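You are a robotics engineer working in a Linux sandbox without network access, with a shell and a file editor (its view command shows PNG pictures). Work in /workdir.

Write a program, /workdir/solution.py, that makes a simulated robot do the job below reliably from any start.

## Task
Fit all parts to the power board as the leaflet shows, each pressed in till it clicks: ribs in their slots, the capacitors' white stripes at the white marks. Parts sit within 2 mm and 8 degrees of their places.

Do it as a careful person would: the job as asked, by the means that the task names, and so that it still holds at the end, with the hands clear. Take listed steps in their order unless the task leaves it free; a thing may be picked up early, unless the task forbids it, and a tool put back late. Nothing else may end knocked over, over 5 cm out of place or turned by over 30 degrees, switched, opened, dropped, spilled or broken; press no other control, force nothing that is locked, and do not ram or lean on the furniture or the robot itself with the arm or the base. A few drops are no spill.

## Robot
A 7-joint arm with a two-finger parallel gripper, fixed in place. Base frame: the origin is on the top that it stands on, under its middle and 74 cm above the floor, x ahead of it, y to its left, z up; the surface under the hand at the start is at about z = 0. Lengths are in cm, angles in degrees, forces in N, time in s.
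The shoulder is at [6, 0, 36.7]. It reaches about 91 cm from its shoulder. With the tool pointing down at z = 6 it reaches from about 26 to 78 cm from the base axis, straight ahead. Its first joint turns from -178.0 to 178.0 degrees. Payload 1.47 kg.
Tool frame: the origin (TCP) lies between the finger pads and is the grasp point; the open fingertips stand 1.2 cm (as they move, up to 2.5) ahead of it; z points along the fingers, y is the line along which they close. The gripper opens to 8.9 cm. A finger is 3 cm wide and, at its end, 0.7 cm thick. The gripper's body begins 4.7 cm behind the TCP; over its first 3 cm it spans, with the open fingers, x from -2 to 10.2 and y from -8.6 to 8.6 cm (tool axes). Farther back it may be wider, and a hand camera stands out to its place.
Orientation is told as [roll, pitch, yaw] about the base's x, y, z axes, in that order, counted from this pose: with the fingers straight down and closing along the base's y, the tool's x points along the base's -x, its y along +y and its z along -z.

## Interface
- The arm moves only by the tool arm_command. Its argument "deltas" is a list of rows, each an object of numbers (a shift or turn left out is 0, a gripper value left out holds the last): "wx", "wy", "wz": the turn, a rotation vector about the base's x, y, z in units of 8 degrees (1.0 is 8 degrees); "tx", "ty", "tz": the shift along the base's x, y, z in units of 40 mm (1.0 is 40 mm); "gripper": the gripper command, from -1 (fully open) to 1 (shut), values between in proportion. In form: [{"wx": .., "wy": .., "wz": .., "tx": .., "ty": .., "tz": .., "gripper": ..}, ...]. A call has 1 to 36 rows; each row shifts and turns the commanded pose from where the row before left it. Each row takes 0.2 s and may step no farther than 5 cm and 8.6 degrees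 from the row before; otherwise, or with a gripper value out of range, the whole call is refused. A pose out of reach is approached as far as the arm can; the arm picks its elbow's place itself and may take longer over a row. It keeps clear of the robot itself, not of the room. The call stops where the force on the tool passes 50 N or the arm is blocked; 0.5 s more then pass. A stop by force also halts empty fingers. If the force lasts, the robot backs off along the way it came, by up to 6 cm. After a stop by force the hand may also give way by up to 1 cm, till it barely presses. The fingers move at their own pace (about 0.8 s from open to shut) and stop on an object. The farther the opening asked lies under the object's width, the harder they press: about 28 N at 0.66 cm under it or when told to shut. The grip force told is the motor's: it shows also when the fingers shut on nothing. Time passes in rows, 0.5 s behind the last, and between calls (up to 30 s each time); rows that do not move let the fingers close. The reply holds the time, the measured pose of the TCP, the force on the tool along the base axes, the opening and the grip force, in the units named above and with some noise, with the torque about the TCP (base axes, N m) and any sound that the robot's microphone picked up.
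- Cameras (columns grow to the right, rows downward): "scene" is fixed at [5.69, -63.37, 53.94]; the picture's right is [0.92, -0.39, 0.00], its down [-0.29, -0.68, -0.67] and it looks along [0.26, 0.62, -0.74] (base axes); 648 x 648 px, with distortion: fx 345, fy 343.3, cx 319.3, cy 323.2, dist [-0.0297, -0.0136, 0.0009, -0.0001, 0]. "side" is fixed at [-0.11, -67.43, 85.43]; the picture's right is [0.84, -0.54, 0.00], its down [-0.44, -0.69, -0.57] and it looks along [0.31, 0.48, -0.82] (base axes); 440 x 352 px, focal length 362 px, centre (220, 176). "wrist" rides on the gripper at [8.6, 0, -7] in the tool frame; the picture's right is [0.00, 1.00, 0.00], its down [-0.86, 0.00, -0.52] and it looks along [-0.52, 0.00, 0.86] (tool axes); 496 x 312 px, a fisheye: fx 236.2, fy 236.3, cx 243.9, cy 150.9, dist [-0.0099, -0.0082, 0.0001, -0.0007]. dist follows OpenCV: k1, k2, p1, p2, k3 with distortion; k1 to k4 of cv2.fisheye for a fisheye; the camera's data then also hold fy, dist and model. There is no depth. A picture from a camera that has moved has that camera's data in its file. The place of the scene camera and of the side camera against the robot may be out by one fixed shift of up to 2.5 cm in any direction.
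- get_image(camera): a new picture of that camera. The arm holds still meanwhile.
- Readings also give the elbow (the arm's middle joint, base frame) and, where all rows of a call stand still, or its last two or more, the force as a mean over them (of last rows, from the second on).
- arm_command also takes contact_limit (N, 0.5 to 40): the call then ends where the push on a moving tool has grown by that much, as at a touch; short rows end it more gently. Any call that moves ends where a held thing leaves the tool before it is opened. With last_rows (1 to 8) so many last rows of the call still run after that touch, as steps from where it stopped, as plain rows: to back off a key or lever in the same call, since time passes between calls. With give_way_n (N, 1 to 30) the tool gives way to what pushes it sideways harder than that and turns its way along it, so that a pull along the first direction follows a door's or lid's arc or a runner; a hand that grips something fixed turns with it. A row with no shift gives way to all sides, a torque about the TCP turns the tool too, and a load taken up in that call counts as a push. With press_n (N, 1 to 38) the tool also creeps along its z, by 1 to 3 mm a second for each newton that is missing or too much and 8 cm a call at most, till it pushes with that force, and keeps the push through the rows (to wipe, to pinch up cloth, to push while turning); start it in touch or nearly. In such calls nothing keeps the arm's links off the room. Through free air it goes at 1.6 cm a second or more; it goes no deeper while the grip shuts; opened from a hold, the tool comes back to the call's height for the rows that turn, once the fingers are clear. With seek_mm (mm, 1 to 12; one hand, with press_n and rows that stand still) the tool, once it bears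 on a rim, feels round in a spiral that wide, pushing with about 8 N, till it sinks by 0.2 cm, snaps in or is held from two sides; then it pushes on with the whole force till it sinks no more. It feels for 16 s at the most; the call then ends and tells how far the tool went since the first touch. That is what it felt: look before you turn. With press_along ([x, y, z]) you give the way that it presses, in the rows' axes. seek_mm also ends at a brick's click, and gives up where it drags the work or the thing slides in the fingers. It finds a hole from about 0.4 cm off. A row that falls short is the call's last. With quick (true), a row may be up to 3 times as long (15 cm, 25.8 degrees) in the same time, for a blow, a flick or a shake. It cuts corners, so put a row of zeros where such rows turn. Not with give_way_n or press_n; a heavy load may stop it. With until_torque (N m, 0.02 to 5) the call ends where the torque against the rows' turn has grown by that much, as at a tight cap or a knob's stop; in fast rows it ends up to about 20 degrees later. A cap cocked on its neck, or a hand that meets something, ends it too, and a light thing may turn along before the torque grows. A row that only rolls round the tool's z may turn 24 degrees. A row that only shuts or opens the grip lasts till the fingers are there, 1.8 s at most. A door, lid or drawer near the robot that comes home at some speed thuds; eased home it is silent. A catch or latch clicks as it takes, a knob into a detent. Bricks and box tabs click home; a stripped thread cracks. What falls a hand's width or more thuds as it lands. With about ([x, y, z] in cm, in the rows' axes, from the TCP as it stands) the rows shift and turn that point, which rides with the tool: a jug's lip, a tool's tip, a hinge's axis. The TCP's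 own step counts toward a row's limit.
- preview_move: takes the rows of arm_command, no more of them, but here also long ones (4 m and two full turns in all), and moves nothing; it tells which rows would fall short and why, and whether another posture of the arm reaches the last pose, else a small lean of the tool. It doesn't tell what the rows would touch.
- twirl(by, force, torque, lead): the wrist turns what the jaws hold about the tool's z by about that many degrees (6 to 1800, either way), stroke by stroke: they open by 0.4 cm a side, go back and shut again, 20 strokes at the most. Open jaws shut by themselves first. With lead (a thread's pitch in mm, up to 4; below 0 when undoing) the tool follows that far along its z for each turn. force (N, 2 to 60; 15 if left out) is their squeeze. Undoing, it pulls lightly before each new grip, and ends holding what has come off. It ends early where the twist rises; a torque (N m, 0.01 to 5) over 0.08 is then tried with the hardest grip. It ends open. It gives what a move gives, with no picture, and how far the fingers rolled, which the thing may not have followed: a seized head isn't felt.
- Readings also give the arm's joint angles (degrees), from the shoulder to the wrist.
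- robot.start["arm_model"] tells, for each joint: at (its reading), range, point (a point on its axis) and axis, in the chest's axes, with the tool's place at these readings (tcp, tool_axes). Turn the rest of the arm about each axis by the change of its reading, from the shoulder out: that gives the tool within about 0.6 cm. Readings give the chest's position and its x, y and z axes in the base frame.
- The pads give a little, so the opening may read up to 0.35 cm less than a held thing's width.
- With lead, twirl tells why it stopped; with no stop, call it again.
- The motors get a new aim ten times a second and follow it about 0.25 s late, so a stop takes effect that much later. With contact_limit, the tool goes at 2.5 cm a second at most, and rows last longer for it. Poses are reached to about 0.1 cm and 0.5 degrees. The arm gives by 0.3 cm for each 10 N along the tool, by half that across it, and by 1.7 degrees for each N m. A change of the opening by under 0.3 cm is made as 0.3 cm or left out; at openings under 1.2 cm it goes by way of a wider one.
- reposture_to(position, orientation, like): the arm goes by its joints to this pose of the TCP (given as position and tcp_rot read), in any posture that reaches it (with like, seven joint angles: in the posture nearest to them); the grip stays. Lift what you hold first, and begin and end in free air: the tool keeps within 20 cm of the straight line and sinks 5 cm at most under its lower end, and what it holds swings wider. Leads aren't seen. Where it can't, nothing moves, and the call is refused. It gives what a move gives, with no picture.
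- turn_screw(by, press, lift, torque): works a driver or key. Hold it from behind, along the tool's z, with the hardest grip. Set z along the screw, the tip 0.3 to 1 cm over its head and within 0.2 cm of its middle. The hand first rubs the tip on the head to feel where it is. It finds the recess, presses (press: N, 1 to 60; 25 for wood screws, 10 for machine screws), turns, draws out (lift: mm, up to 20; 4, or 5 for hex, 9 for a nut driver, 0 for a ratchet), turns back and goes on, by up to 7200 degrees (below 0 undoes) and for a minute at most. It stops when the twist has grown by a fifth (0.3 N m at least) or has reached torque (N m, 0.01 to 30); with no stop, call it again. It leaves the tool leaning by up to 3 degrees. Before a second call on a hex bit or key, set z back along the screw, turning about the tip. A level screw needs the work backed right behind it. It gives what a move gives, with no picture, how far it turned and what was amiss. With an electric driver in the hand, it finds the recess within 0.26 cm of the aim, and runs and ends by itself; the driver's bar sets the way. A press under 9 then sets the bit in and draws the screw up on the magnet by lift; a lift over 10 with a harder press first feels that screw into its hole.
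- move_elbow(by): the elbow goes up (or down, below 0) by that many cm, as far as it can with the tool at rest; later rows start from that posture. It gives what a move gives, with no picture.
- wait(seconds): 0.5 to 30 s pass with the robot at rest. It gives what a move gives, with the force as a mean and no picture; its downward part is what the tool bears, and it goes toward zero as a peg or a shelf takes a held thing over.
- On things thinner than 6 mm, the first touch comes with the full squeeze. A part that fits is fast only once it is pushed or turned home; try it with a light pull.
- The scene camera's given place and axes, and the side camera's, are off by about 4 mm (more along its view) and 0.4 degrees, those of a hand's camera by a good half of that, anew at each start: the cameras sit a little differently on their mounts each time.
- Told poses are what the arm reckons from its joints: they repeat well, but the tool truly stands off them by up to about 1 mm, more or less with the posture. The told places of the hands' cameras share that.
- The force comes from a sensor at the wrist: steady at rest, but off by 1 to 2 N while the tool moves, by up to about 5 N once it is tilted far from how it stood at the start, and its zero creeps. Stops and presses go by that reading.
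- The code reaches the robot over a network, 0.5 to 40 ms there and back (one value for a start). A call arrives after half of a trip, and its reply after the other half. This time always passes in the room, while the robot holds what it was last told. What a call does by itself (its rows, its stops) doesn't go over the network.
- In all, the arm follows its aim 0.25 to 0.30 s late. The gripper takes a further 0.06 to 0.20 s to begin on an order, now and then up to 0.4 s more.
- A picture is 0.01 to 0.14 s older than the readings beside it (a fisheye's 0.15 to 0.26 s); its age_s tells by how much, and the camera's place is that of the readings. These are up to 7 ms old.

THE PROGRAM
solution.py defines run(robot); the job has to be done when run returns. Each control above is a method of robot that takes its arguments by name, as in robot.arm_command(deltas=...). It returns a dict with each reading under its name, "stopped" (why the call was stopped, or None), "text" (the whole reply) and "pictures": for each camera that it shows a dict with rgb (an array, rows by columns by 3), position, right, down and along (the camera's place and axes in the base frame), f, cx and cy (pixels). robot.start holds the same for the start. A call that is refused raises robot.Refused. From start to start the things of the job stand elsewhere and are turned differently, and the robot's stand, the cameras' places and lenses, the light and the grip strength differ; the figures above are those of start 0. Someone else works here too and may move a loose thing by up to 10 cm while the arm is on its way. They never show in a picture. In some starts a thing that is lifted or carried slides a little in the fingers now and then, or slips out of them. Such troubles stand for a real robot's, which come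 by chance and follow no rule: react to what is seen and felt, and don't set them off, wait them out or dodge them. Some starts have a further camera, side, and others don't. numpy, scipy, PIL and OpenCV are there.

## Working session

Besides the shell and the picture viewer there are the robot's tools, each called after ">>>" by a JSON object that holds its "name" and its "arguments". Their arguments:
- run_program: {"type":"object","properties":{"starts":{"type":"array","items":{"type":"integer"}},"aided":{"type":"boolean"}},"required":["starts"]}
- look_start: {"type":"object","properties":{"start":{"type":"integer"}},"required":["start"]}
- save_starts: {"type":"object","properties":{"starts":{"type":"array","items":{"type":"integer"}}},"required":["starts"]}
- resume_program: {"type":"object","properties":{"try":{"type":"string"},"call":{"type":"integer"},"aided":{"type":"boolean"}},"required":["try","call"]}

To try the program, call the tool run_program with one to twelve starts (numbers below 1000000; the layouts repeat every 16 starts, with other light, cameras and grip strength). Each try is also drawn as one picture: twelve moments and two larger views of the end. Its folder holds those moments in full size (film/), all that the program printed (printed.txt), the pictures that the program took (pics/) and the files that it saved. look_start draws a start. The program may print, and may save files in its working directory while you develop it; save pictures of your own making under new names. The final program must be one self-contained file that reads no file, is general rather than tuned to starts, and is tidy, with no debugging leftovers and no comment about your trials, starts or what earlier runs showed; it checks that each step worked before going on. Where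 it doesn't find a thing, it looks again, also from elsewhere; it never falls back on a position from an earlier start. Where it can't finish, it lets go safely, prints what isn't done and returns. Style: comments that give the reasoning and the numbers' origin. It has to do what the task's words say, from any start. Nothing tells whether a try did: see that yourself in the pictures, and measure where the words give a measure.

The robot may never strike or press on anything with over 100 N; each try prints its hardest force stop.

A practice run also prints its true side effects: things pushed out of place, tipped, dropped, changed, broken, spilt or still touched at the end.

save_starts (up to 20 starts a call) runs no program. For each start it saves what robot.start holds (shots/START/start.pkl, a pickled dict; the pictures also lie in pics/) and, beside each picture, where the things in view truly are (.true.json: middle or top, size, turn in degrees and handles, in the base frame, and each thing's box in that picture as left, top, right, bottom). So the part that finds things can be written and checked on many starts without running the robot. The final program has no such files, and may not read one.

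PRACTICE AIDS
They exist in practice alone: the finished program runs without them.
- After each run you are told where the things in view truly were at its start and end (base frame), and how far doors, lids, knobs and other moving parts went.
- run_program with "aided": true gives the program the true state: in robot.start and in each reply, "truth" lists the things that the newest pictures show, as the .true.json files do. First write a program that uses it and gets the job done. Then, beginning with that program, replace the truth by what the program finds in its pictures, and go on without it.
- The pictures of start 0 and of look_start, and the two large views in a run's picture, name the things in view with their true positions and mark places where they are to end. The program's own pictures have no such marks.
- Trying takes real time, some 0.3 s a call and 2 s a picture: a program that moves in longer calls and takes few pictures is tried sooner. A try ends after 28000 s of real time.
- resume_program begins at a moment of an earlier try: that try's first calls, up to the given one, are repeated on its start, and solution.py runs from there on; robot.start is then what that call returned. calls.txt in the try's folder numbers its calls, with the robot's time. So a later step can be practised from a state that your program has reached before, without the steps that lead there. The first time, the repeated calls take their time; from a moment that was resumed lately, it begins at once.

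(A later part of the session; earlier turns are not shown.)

View /workdir/v/m.png

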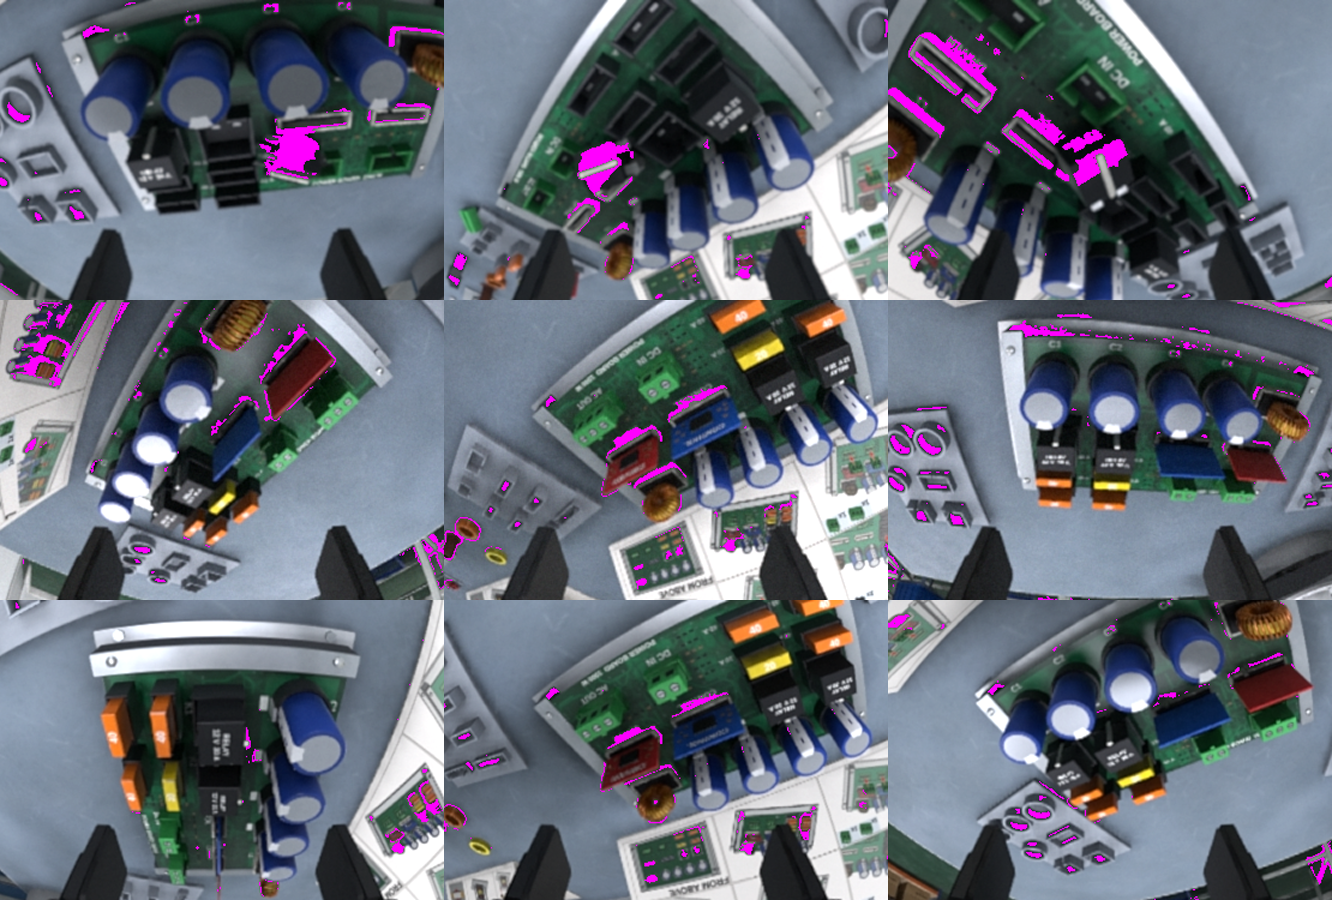

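```bash
cd /workdir/dev; wc -l src/*.py; cat src/00_head.py src/10_models.py
```

```text
    97 src/00_head.py
   232 src/10_models.py
   334 src/20_vision.py
   339 src/30_arm.py
    92 src/35_eye.py
   146 src/40_find.py
   170 src/45_parts.py
   267 src/50_bench.py
   213 src/55_plan.py
   228 src/60_hand.py
   200 src/70_job.py
  2318 total
"""Fit the fifteen parts to the power board, in the leaflet's order.

Everything is found by laying solid models over the hand camera's pictures. A part that
lies on its side is taken with a leaning hand, stood up, and taken anew from above; then
it is set into its socket by sight and touch and pressed till it clicks.
Lengths are in cm, angles in degrees, forces in N. A pose is a 4 x 4 matrix.
"""
import functools
import itertools

import cv2
import numpy as np
from scipy import ndimage
from scipy.spatial.transform import Rotation

X, Y, Z = np.eye(3)
DOWN = np.diag([-1.0, 1.0, -1.0])       # the tool's axes at roll = pitch = yaw = 0


class Trouble(Exception):
    """A step didn't work out; the caller looks again and tries another way."""


class Moved(Trouble):
    """A thing isn't where it was last seen."""


# ---------------------------------------------------------------------------- poses

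def turn(axis, degrees):
    """The rotation matrix about a unit axis."""
    return cv2.Rodrigues(np.radians(degrees) * np.asarray(axis, float))[0]


def pose(at=(0, 0, 0), rotation=None, yaw=0.0):
    T = np.eye(4)
    T[:3, :3] = turn(Z, yaw) if rotation is None else rotation
    T[:3, 3] = at
    return T


def inverse(T):
    return pose(-T[:3, :3].T @ T[:3, 3], T[:3, :3].T)


def carry(T, points):
    return np.asarray(points, float) @ T[:3, :3].T + T[:3, 3]


def shifted(T, by):
    return pose(T[:3, 3] + by, T[:3, :3])


def nudged(T, step):
    """T shifted by step[:3] and turned about its own origin by step[3:] (radians)."""
    return pose(T[:3, 3] + step[:3], cv2.Rodrigues(np.asarray(step[3:], float))[0] @ T[:3, :3])


def offset(A, B):
    """The step that nudges B to A."""
    return np.r_[A[:3, 3] - B[:3, 3], Rotation.from_matrix(A[:3, :3] @ B[:3, :3].T).as_rotvec()]


def apart(A, B):
    """Distance and angle between two poses."""
    step = offset(A, B)
    return np.linalg.norm(step[:3]), np.degrees(np.linalg.norm(step[3:]))


def unit(v):
    return v / np.maximum(np.linalg.norm(v, axis=-1, keepdims=True), 1e-9)


def heading(v):
    return np.degrees(np.arctan2(v[1], v[0]))


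def between(a, b):
    """The angle between two directions."""
    return np.degrees(np.arccos(np.clip(np.sum(unit(a) * unit(b), -1), -1, 1)))


def lean(v):
    return between(v, Z)


def across(a, b):
    """The distance between two places, as seen from above."""
    return np.linalg.norm(np.subtract(a, b)[..., :2], axis=-1)


def levelled(T):
    return pose(T[:3, 3] * [1, 1, 0], yaw=heading(T[:3, 0]))


CORNERS = np.array(list(itertools.product((-1.0, 1.0), repeat=3)))
QUARTER_TURNS = np.round(Rotation.create_group("O").as_matrix())    # the 24 of a cube


# --------------------------------------------------------------------------- models
# The sizes were measured in close pictures of the things. Colours are as the camera
# shows them on a face turned to the light, in a picture where the table reads TABLE.

TABLE = np.array([120.0, 134.0, 152.0])
BLACK, WHITE, METAL = (50, 50, 54), (225, 225, 222), (175, 178, 184)
GREY, NEST, RESIST, COPPER = (150, 153, 168), (122, 124, 138), (45, 100, 65), (180, 110, 50)
BLUE, GREEN, RED = (45, 70, 170), (70, 170, 85), (175, 48, 52)
ORANGE, YELLOW = (225, 115, 42), (215, 190, 45)


class Solid:
    """A box or, with a bore, a tube round its own z (a cylinder if the bore is 0)."""

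    def __init__(self, T, half, colour, bore=None):
        self.T, self.half, self.colour, self.bore = T, np.array(half, float), colour, bore
        self.turned = not np.allclose(T[:3, :3], np.eye(3))

    def placed(self, T):
        return Solid(T @ self.T, self.half, self.colour, self.bore)

    def hit(self, origin, rays):
        """For rays (3 x ...) from an origin: how far each goes, and which face it meets."""
        o = [origin[k] - self.T[k, 3] for k in range(3)]
        if self.turned:
            R = self.T[:3, :3].astype(np.float32)
            o = [sum(R[j, k] * o[j] for j in range(3)) for k in range(3)]
            rays = np.tensordot(R.T, rays, 1)
        o = [np.float32(v) for v in o]
        half = self.half.astype(np.float32)
        near, far = [], []
        for k in (range(3) if self.bore is None else (2,)):
            per = 1 / (rays[k] + np.float32(1e-12))
            mid, span = -o[k] * per, half[k] * np.abs(per)
            near.append(mid - span)
            far.append(mid + span)
        if self.bore is None:
            t = np.maximum(np.maximum(near[0], near[1]), near[2])
            met = t < np.minimum(np.minimum(far[0], far[1]), far[2])
            face = np.where(t == near[2], 2, t == near[1])
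        else:
            flat = rays[0] ** 2 + rays[1] ** 2 + np.float32(1e-12)
            mid = -(o[0] * rays[0] + o[1] * rays[1]) / flat
            miss = (o[0] * rays[1] - o[1] * rays[0]) ** 2 / flat     # squared, from the axis
            if np.all(flat < 1e-9):
                mid, miss = near[0], o[0] ** 2 + o[1] ** 2
            outer = np.sqrt(np.maximum(half[0] ** 2 - miss, 0) / flat)
            inner = np.sqrt(np.maximum(np.float32(self.bore) ** 2 - miss, 0) / flat)
            t = np.maximum(near[0], mid - outer)
            in_bore = np.abs(t - mid) < inner
            face = np.where(in_bore, 1, 2 * (t == near[0]))
            t = np.where(in_bore, mid + inner, t)
            met = t < np.minimum(far[0], mid + outer)
        return np.where(met & (t > 0), t, np.float32(np.inf)), face


def box(x, y, z, colour):
    """A box; each extent is a pair (from, to) or half a width about 0."""
    low, high = np.array([(-e, e) if np.isscalar(e) else e for e in (x, y, z)], float).T
    return Solid(pose((low + high) / 2), np.abs(high - low) / 2, colour)


def tube(x, y, z, radius, colour, bore=0.0):
    return Solid(pose((x, y, (z[0] + z[1]) / 2)), (radius, radius, (z[1] - z[0]) / 2), colour, bore)


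def moved(solids, T):
    return [s.placed(T) for s in solids]


def skin(solids, spacing):
    """Points all over the outside of the solids' boxes."""
    points = []
    for s in solids:
        grid = np.array(list(itertools.product(*[np.linspace(-1, 1, int(2 * h / spacing) + 2) for h in s.half])))
        grid = grid[np.abs(grid).max(1) > 0.999]
        if s.bore is not None:
            grid[:, :2] /= np.maximum(np.hypot(grid[:, :1], grid[:, 1:2]), 1)
        points.append(carry(s.T, grid * s.half))
    return np.vstack(points)


class Model:
    """Solids, with a number and a colour for each one's three faces."""

    def __init__(self, solids):
        self.solids = solids
        self.corners = np.array([carry(s.T, CORNERS * s.half) for s in solids])
        self.faces = np.arange(3 * len(solids)).reshape(-1, 3)
        self.colours = np.repeat([s.colour for s in solids], 3, axis=0).astype(np.float32)


BANDS = 4       # a lying capacitor's side has so many shades, from its flank to its crest


class Kind(Model):
    """A kind of part. Its origin is its middle (ribs aside), z is up and a rib is at +y.

    half: half its size. hue: the colour that gives it away, that of its first solid, whose
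    middle is core. foot: half the size of what goes into a socket, and how deep it goes.
    rib: the rib's x. twofold: it fits either way round.
    """

    def __init__(self, name, half, hue, solids, foot, rib=None, twofold=False):
        super().__init__(solids)
        self.name, self.half, self.hue, self.core = name, np.array(half, float), hue, solids[0].T[:3, 3]
        self.points = skin(solids, 0.8)
        self.foot, self.depth, self.rib, self.twofold = foot[:2], foot[2], rib, twofold
        # On so small a thing, faces of one colour that look the same way are equally bright.
        sorts = [(solid.colour, solid.bore is None) for solid in solids]
        self.faces = self.faces[[sorts.index(sort) for sort in sorts]]
        self.colours = np.vstack([self.colours, [self.colours[0]] * BANDS])


def capacitor_solids():
    """The sleeve, the lid, the stripe with its tab over the rim and three dashes, and two pins."""
    return [tube(0, 0, (-2.1, 2.42), 1.46, BLUE), tube(0, 0, (-2.1, 2.49), 1.38, BLUE), tube(0, 0, (2.4, 2.5), 1.15, METAL),
            box(0.53, (-1.48, -1.3), (-1.95, 2.47), WHITE), box(0.47, (-1.45, -0.85), (2.4, 2.52), WHITE),
            *[box(0.08, (-1.49, -1.4), (z - 0.28, z + 0.28), BLACK) for z in (-0.95, 0.23, 1.41)],
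            *[box(0.09, (y - 0.08, y + 0.08), (-2.5, -2.1), METAL) for y in (-0.5, 0.5)]]


def choke_solids():
    ring = [tube(0, 0, (-0.42, 0.42), 1.72, COPPER, bore=0.84), tube(0, 0, (-0.7, 0.7), 1.6, COPPER, bore=0.8)]
    pins = [box((x - 0.08, x + 0.08), (y - 0.08, y + 0.08), (-2.4, -1.97), METAL)
            for x in (-1.33, 1.33) for y in (-0.41, 0.41)]
    return [*moved(ring, pose((0, 0, 0.6), turn(X, 90))), box(1.88, 1.0, (-1.97, -1.11), BLACK), *pins]


def relay_solids():
    blades = [box((x - 0.31, x + 0.31), (y - 0.05, y + 0.05), (-1.9, -0.98), METAL)
              for x in (-0.81, 0.81) for y in (-0.6, 0.6)]
    return [box(1.39, 1.19, (-0.98, 1.86), BLACK), box(0.18, (1.1, 1.42), (-0.96, 1.79), WHITE), *blades]


def card_solids(colour):
    """The card, its plug, the chip on its front and the rib on the plug's back."""
    return [box(2.57, 0.1, (-1.07, 2.3), colour), box(2.2, 0.35, (-2.3, -1.07), BLACK),
            box(0.95, (-0.4, 0), (-0.47, 0.73), BLACK), box((-1.35, -1.05), (0.35, 0.55), (-2.3, -1.15), GREY)]


def fuse_solids(colour):
    return [box(1.44, 0.4, (-0.05, 1.7), colour),
            *[box((x - 0.4, x + 0.4), 0.04, (-1.7, -0.05), METAL) for x in (-0.8, 0.8)]]


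def terminal_solids(ways):
    """A terminal block has a sunk screw on top and a wire hole in front for each way, 1 apart."""
    solids = [box(0.5 * ways + 0.11, 0.62, 1.48, GREEN), box(0.17, (0.62, 0.85), (-1.42, 1.32), GREEN)]
    for x in np.arange(ways) - (ways - 1) / 2:
        solids += [tube(x, 0, (1.4, 1.51), 0.27, METAL), tube(x, 0, (1.4, 1.49), 0.33, BLACK),
                   box((x - 0.29, x + 0.29), (-0.63, -0.5), (0.08, 0.84), BLACK)]
    return solids


CAPACITOR = Kind("capacitor", (1.5, 1.5, 2.5), "blue", capacitor_solids(), (1.5, 1.5, 1.33))
CHOKE = Kind("ring choke", (1.9, 1.0, 2.4), "copper", choke_solids(), (1.9, 1.0, 1.07), twofold=True)
RELAY = Kind("relay", (1.4, 1.2, 1.9), "black", relay_solids(), (1.4, 1.2, 1.65), rib=0.0)
CONTROL, DRIVER = (Kind(name, (2.6, 0.35, 2.3), hue, card_solids(colour), (2.2, 0.35, 0.9), rib=-1.2)
                   for name, hue, colour in (("control card", "blue", BLUE), ("driver card", "red", RED)))
FUSE_20, FUSE_40 = (Kind(name, (1.45, 0.4, 1.7), hue, fuse_solids(colour), (1.45, 0.4, 1.86), twofold=True)
                    for name, hue, colour in (("yellow fuse", "yellow", YELLOW), ("orange fuse", "copper", ORANGE)))
SHORT, LONG = (Kind(name, (0.5 * ways + 0.12, 0.65, 1.5), "green", terminal_solids(ways),
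                    (0.5 * ways + 0.12, 0.65, 1.08), rib=0.0)
               for name, ways in (("short terminal block", 2), ("long terminal block", 3)))
CARDS, TERMINALS = (CONTROL, DRIVER), (SHORT, LONG)
KINDS = (CAPACITOR, CHOKE, RELAY, CONTROL, DRIVER, FUSE_20, FUSE_40, SHORT, LONG)
HUES = sorted({kind.hue for kind in KINDS})


class Socket:
    """A socket of the board or a nest of a kitting block; floor is its pose in their frame.

    Its walls are 0.2 thick and leave 0.08 of play each side.
    """

    def __init__(self, kind, floor, colour, fitted=True):
        self.kind, self.floor = kind, floor
        self.seat = floor @ pose((0, 0, kind.half[2]))      # the pose of a part that is home
        (a, b), z = np.add(kind.foot, 0.08), (0, kind.depth)
        if kind is CAPACITOR:
            solids = [tube(0, 0, z, a + 0.27, colour, bore=a - 0.02)]
            hull, shade = tube(0, 0, z, a + 0.27, colour), tube(0, 0, (0, 0.02), a, colour)
            marks = [box(0.48, (-1.87, -1.61), (0, z[1] + 0.02), WHITE), box(0.5, (-2.46, -1.94), 0.01, WHITE)]
        else:
            backs = [a] if kind.rib is None else [(-a, kind.rib - 0.21), (kind.rib + 0.21, a)]
            solids = [box((s * a, s * (a + 0.2)), b + 0.2, z, colour) for s in (-1, 1)]
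            solids += [box(a, (-b - 0.2, -b), z, colour)] + [box(x, (b, b + 0.2), z, colour) for x in backs]
            hull, shade = box(a + 0.2, b + 0.2, z, colour), box(a, b, 0.02, colour)
            marks = [box(a, b, 0.02, BLACK)]
            marks += [box((x - 0.25, x + 0.25), 0.1, 0.05, METAL) for x in (-0.46 * a, 0.46 * a)]
        self.solids = moved(solids + (marks if fitted else [shade]), floor)
        self.hull = hull.placed(floor)


class Fixture(Model):
    """The board or a kitting block. Its origin is on the table, under its middle."""

    def __init__(self, name, frame, sockets):
        super().__init__(frame + [solid for socket in sockets for solid in socket.solids])
        self.name, self.frame, self.sockets = name, frame, sockets
        self.hull = frame + [socket.hull for socket in sockets]


def on_board(kind, x, y, colour):
    return Socket(kind, pose((x, y, 2.4)), colour)


def on_block(kind, x, y, yaw=0):
    return Socket(kind, pose((x, y, 0.9), yaw=yaw), NEST, fitted=False)


# The board as the leaflet draws it, capacitors at the back, its sockets in the leaflet's order.
BOARD = Fixture("board", [box(13.4, 8.1, (0, 0.6), METAL), box(12, 7.3, (2.2, 2.4), RESIST),
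                          box((-12.95, -11.5), 8.1, (2.2, 2.64), METAL), box((11.5, 12.95), 8.1, (2.2, 2.64), METAL)],
                [*[on_board(CAPACITOR, x, 4.8, BLACK) for x in (-9.2, -5.0, -0.8, 3.4)],
                 on_board(CHOKE, 8.6, 4.8, WHITE),
                 on_board(RELAY, -8.8, -0.2, BLACK), on_board(RELAY, -4.4, -0.2, BLACK),
                 on_board(CONTROL, 1.4, -0.2, WHITE), on_board(DRIVER, 8.0, -0.2, WHITE),
                 on_board(FUSE_20, -4.4, -3.2, BLACK), on_board(FUSE_40, -9.2, -3.2, BLACK),
                 on_board(FUSE_40, -9.2, -5.9, BLACK), on_board(FUSE_40, -4.4, -5.9, BLACK),
                 on_board(SHORT, 2.2, -4.4, GREEN), on_board(LONG, 8.0, -4.4, GREEN)])
PLATE = box(6.6, 9.2, (0, 0.9), GREY)
RING_BLOCK = Fixture("block with the ring nests", [PLATE],
                     [*[on_block(CAPACITOR, x, y) for x, y in ((-4.2, 6.2), (0, 6.2), (4.2, 6.2), (-4.2, 0))],
                      on_block(CHOKE, 2.15, 0), on_block(RELAY, -2.95, -5.95), on_block(RELAY, 2.95, -5.95, 90)])
CARD_BLOCK = Fixture("block with the cards", [PLATE],
                     [on_block(DRIVER, -3.2, 6.2), on_block(CONTROL, 3.2, 6.2), on_block(FUSE_20, 3.2, 1.9),
                      *[on_block(FUSE_40, x, y) for x, y in ((-3.2, 1.9), (-3.2, -2.2), (3.2, -2.2))],
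                      on_block(LONG, -3.2, -6.4), on_block(SHORT, 3.2, -6.4)])
```

```bash
cd /workdir/dev; cat src/50_bench.py
```

```text
# ---------------------------------------------------------------------------- bench

# The robot's own stand, its foot and the pole on the stand (from the scene camera).
STAND = [box((-15, 13), (-14, 20), (0, 10), BLACK), tube(6, 0, (0, 30), 7.5, WHITE), tube(-12, 17, (0, 90), 6, BLACK)]
# Places to look over, in the board's frame: along it, and further round where that isn't enough.
ALONG = [(-30, 3, 0), (-11, -7, 0), (11, -7, 0), (30, 3, 0)]
ROUND = [(38, 14, 0), (25, -22, 0), (0, -25, 0), (-30, -22, 0), (-38, 16, 0)]
OURS = 55       # no part lies further than this from the board's middle


class Goal:
    """Where a part is to go: on the table or into a fixture's socket. final: to be pressed home."""

    def __init__(self, T, cost=0.0, fixture=None, socket=None, final=False):
        self.T, self.cost, self.fixture, self.socket, self.final = T, cost, fixture, socket, final


class Bench:
    """What is known of the table and the things on it."""

    def __init__(self, arm, eye):
        self.arm, self.eye = arm, eye
        self.places, self.leaflets, self.wall = {}, [], []
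        self.parts, self.blobs, self.examined = [], [], []
        self.table = self.bare = self.clutter = None        # two masks and a height, over PLAN

    def solids(self, without=None):
        """What may hide a thing in a picture."""
        fixtures = [moved(fixture.solids, T) for fixture, T in self.places.items() if fixture is not without]
        parts = [moved(part.kind.solids, part.T) for part in self.parts if part is not without]
        return sum(fixtures + parts, STAND[:1] + self.leaflets)

    def room(self, without=()):
        """What the hand must keep clear of. Till the leaflets are found they may be anywhere."""
        if self.clutter is None:
            return Room(STAND + [tube(6, 0, (0, 27), 95, WHITE)])
        fixtures = [moved(fixture.hull, T) for fixture, T in self.places.items()]
        parts = [moved(part.kind.solids, part.T) for part in self.parts if part not in without]
        # Over the board's own green and black, a faint blob is as a rule only the board.
        blobs = [blob.solid for blob in self.blobs if blob.real and blob not in without
                 and (blob.strength > 0.45 or not self.over_board(blob.place))]
        return Room(sum(fixtures + parts, STAND + self.leaflets + self.wall + blobs), self.clutter)

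    def over_board(self, place):
        return np.all(np.abs(carry(inverse(self.places[BOARD]), place)[:2]) < (13.4, 8.1))

    def loose(self):
        return [part for part in self.parts if not part.socket]

    def nest_at(self, place, kinds):
        """The nest or socket at a place, for one of these kinds, or None."""
        nests = (Goal(T @ socket.seat, 0, fixture, socket) for fixture, T in self.places.items()
                 for socket in fixture.sockets if socket.kind in kinds)
        return next((nest for nest in nests if across(nest.T[:3, 3], place) < 1.3), None)

    def find_board(self):
        """Swing round the robot, nearest first, till a picture shows the board."""
        shoulder, room = self.arm.chain.shoulder, self.room()
        here = heading(self.arm.tool[:3, 3] - shoulder)
        for radius in (38, 52):
            for azimuth in sorted(range(-105, 106, 35), key=lambda a: abs(a - here)):
                place = shoulder * [1, 1, 0] + turn(Z, azimuth) @ X * radius
                view = self.eye.overlook(place, room, furthest=48)
                view.gain = TABLE[1] / np.percentile(view.rgb[..., 1], 70)
                board, _, agreement = find_fixture(BOARD, [view], across(PLAN, place) < 28)
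                if agreement > 0.38:        # the board gives 0.5 and more, other things under 0.3
                    self.eye.gain = table_gain([view], board)
                    return board
        raise Trouble("the board isn't to be seen")

    def overlook(self, board, places):
        places, room = carry(board, places), self.room()
        if across(places[0], self.arm.tool[:3, 3]) > across(places[-1], self.arm.tool[:3, 3]):
            places = places[::-1]
        return [self.eye.overlook(place, room) for place in places]

    def survey(self):
        """Find the board, the leaflets, the blocks and where parts seem to be. The camera's
        mount is measured now, while the board is bare and so just like its model."""
        board = self.find_board()
        views = self.overlook(board, ALONG)
        self.eye.gain = table_gain(views, board)
        for view in views:
            view.gain = self.eye.gain
        nearest = sorted(views, key=lambda view: apart(view.T, board)[0])[:2]
        self.places[BOARD] = board = levelled(fit_fixture(BOARD, nearest, board)[0].T)
        leaflets = [T for T, contrast in find_leaflets(views, board) if contrast > 0.2]
        self.leaflets = [solid for T in leaflets for solid in moved(LEAFLET, T)]
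        # The leaflets stand with their backs to a wall.
        back = max([carry(inverse(board), T[:3, 3])[1] for T in leaflets] + [12]) + 19.5
        self.wall = moved([box(110, (back, back + 8), (0, 90), WHITE)], board)
        blocks = self.take_stock(views)
        close, room = [], self.room()
        for x in (-5, 5, 5, -5):
            close.append(self.eye.look_at(carry(board, (x, 0, 3)), room, close, distances=(22, 27)))
        self.places[BOARD] = self.eye.calibrate(close, board, self.solids(without=BOARD))
        for view in views + close:
            view.T = view.told @ self.eye.mount
        self.blobs = self.sightings(views + close, board[:3, 3], OURS)
        for block in blocks:
            self.examine_block(block)

    def search(self):
        """Look over the whole table again, for something that isn't where it was or is missing."""
        for block in self.take_stock(self.overlook(self.places[BOARD], ALONG + ROUND)):
            self.examine_block(block)

    def take_stock(self, views):
        """Find the table, blobs and blocks in views from above; gives the blocks in new places."""
        board, fresh = self.places[BOARD], []
        x, y, _ = np.moveaxis(carry(inverse(board), PLAN), -1, 0)
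        beside = (np.abs(x) < 45) & (y > -28) & (y < 18) & ((np.abs(x) > 18) | (y < -13))
        for block in (RING_BLOCK, CARD_BLOCK):
            T, likeness, agreement = find_fixture(block, views, beside, self.solids(without=block))
            known = block in self.places and np.all(np.less(apart(T, self.places[block]), (0.6, 3)))
            if likeness + agreement > 0.65 and not known:
                self.places[block] = T
                fresh.insert(0, block)
            if block in self.places:
                beside &= across(PLAN, self.places[block][:3, 3]) > 12
        self.map_table(views)
        self.blobs, self.examined = self.sightings(views, board[:3, 3], OURS), []
        # Another job's things begin 38 cm from the board. The furthest are tall, and as grey as the table.
        far = across(PLAN, board[:3, 3])
        self.clutter = np.where(far > OURS, 10, 4.5 * ((far > 38) & ~self.bare))
        for T, radius in [(T, 13) for T in self.places.values()] + [(part.T, 5) for part in self.parts]:
            self.clutter[across(PLAN, T[:3, 3]) < radius] = 0
        return fresh

    def map_table(self, views):
        """Bare table has the table's hue, in light or shade; the table is the hull of that."""
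        plan, seen = plan_view(views, 0)
        ratio = np.log((blur(plan, 1) + 1) / TABLE)
        self.bare = ~grow(~(seen & (np.ptp(ratio, axis=-1) < 0.12) & (np.abs(ratio.mean(-1) + 0.2) < 0.6)), 2)
        regions, _ = ndimage.label(self.bare)
        sizes = np.bincount(regions.ravel()) * PLAN_CELL ** 2
        self.bare &= sizes[regions] > 150
        self.table = np.zeros(self.bare.shape, np.uint8)
        if self.bare.any():
            cv2.fillConvexPoly(self.table, cv2.convexHull(cv2.findNonZero(np.uint8(self.bare))), 1)

    def sightings(self, views, centre, radius):
        def unreadable(hue):
            return self.leaflets + (moved(BOARD.frame, self.places[BOARD]) if hue == "black" else [])

        return [blob for blob in sightings(views, self.solids(), unreadable, centre, radius)
                if across(blob.place, centre) < radius - 1 and self.table[plan_cell(blob.place)]]

    def examine_block(self, block):
        views, room, centre = [], self.room(), carry(self.places[block], 2 * Z)
        for _ in range(3):
            views.append(self.eye.look_at(centre, room, views, distances=(21, 26, 31)))
        self.places[block] = levelled(fit_fixture(block, views, self.places[block], self.solids(without=block))[0].T)
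        self.digest(views, centre, 14)
        self.places[block] = levelled(fit_fixture(block, views, self.places[block], self.solids(without=block))[0].T)
        for part in self.loose():
            if block is CARD_BLOCK and across(part.T[:3, 3], centre) < 9 and part.sure and lean(part.T[:3, 2]) < 1:
                part.studied = True

    def examine(self, place, radius):
        """Look at a place from three sides, and from more while a part there is in doubt.
        What has only been seen from further off may have been misread, and is made out anew."""
        self.examined.append(place)
        for part in self.loose():
            part.sure &= across(part.T[:3, 3], place) > 2.5
        views, room, ends = [], self.room(), ()
        for count in range(1, 7):
            views.append(self.eye.look_at(place, room, views, sides=ends, within=44))
            if count >= 3:
                self.digest(views[-4:], place, radius)
                there = [part for part in self.loose() if across(part.T[:3, 3], place) < 2.5]
                unknown = [blob for blob in self.blobs if blob.real and across(blob.place, place) < 2.5]
                if all(part.sure for part in there) and (there or not unknown or count > 3):
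                    break
                # Which way round a part lies shows best at its ends.
                ends = [sign * part.T[:3, 2] for part in there if lean(part.T[:3, 2]) > 45 for sign in (-1, 1)]
        for part in there:
            part.studied = True
            if part.kind is CAPACITOR and lean(part.T[:3, 2]) < 20:
                part.T = self.read_stripe(part)

    def read_stripe(self, part):
        """An upright capacitor's pose, with its turn taken from a picture that faces the stripe."""
        facing, views = part.T[:3, :3] @ unit(Z - Y), []
        spinning = belief([0.3, 0.3, 0.3, 0.05, 0.05, 30], part.T[:3, :3])
        starts = [part.T @ pose(yaw=yaw) for yaw in (0, -25, 25)]
        for _ in range(3):
            views.append(self.eye.look_at(part.T[:3, 3], self.room(), views, sides=[facing], within=18))
            matches = watching(views[-1:], CAPACITOR, part.T, self.solids(without=part), 0.05, 0.5)
            fit = min((align(matches, T, CLOSING_IN[1:], (T, spinning)) for T in starts), key=lambda fit: fit.left)
            if fit.share < FITS:
                return pose(part.T[:3, 3], fit.T[:3, :3])
        raise Trouble("the capacitor's stripe can't be made out")

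    def digest(self, views, centre, radius):
        """Bring what is known round a place up to date with close views of it."""
        doubtful, tried = [], []
        for part in self.loose():
            if across(part.T[:3, 3], centre) < radius - 1:
                fit = self.refit(part, views, 0.5) if part.sure else None
                if fit is None or fit.share > FITS and fit.area > 8 or apart(fit.T, part.T)[0] > 0.7:
                    self.parts.remove(part)
                    doubtful.append(part)
                elif fit.share < FITS:
                    part.T = fit.T
        for _ in range(3):
            blobs, found = self.sightings(views, centre, radius), []
            for blob in blobs:
                blob.real = blob.strength > (0.36 if blob.hue == "black" else 0.15)     # seen close, parts give more
                if blob.real and all(across(blob.place, place) > 2 for place in tried):
                    part = self.make_out(blob, views, doubtful)
                    tried.append(blob.place if part is None else part.T[:3, 3])
                    if part is not None:
                        self.parts.append(part)
                        found.append(part)
            for part in found:      # each fits better once its neighbours are known
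                part.T = self.refit(part, views, 0.3).T
                self.clutter[across(PLAN, part.T[:3, 3]) < 5] = 0
            if not found:
                break
        self.blobs = blobs + [blob for blob in self.blobs if across(blob.place, centre) > radius - 1
                              and all(across(blob.place, part.T[:3, 3]) > 2 for part in self.loose())]

    def make_out(self, blob, views, doubtful):
        """The part that a blob is, or None. A nest there says what to try first, and the
        parts that were thought to be there are tried too."""
        kinds, others = [kind for kind in KINDS if kind.hue == blob.hue], self.solids()
        views = [view for view in views if view.inside(view.project(blob.place), 25)]
        if len(views) < 2:
            return None
        nest = self.nest_at(blob.place, kinds)
        before = [(part.kind, part.T) for part in doubtful if part.kind in kinds and across(part.T[:3, 3], blob.place) < 2]
        readings = [recognise(views, [nest.socket.kind], [(nest.socket.kind, nest.T)], others)] if nest else []
        for way in (Outline, Match):
            if not any(share < FITS for _, share in readings):
                guesses = rough_guesses(views, kinds, blob.place, others, way) + before
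                readings.append(recognise(views, kinds, guesses, others))
        part, share = min(readings, key=lambda reading: reading[1])
        apart_from_all = all(apart(part.T, other.T)[0] > 1.2 for other in self.parts)
        return part if share < FITS + 0.07 and apart_from_all else None

    def refit(self, part, views, doubt):
        """Fit a part that is within about doubt cm of its pose; level, if it rests flat."""
        matches = watching(views, part.kind, part.T, self.solids(without=part), 0.06, doubt + 0.2)
        prior = belief(doubt * np.array([1, 1, 1, 15, 15, 15]))
        if not matches:
            return Fit(part.T, 0 * prior, np.zeros(7))
        fit = align(matches, part.T, (1, 1, 0.5, 0, 0, 0), (part.T, prior))
        nest = self.nest_at(fit.T[:3, 3], [part.kind])
        level = steadied(part.kind, fit.T, nest.socket.floor[2, 3] if nest else 0)
        return fit if level is None else align(matches, level, (0, 0, 0), (level, FLAT + belief([1, 1, 1, 9, 9, 9])))

    def spots(self, room, count=3):
        """Places on the bare table, with room round them, that the arm reaches with ease."""
        free = self.bare & (room.height(PLAN) == 0)
        space = ndimage.distance_transform_edt(free) * PLAN_CELL
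        costs = np.abs(across(PLAN, self.arm.chain.shoulder) - 46) / 10 + np.maximum(8 - space, 0) / 2
        far = across(PLAN, self.places[BOARD][:3, 3])       # further off, the table isn't well known
        costs += far / 40 + 100 * ((space < 3.5) | (far > 38))
        costs += np.maximum(carry(inverse(self.places[BOARD]), PLAN)[..., 1], 0) / 10     # towards the leaflets
        spots = []
        while len(spots) < count and costs.min() < 100:
            spots.append((PLAN.reshape(-1, 3)[costs.argmin()], costs.min()))
            costs[across(PLAN, spots[-1][0]) < 10] = 100
        return spots
```

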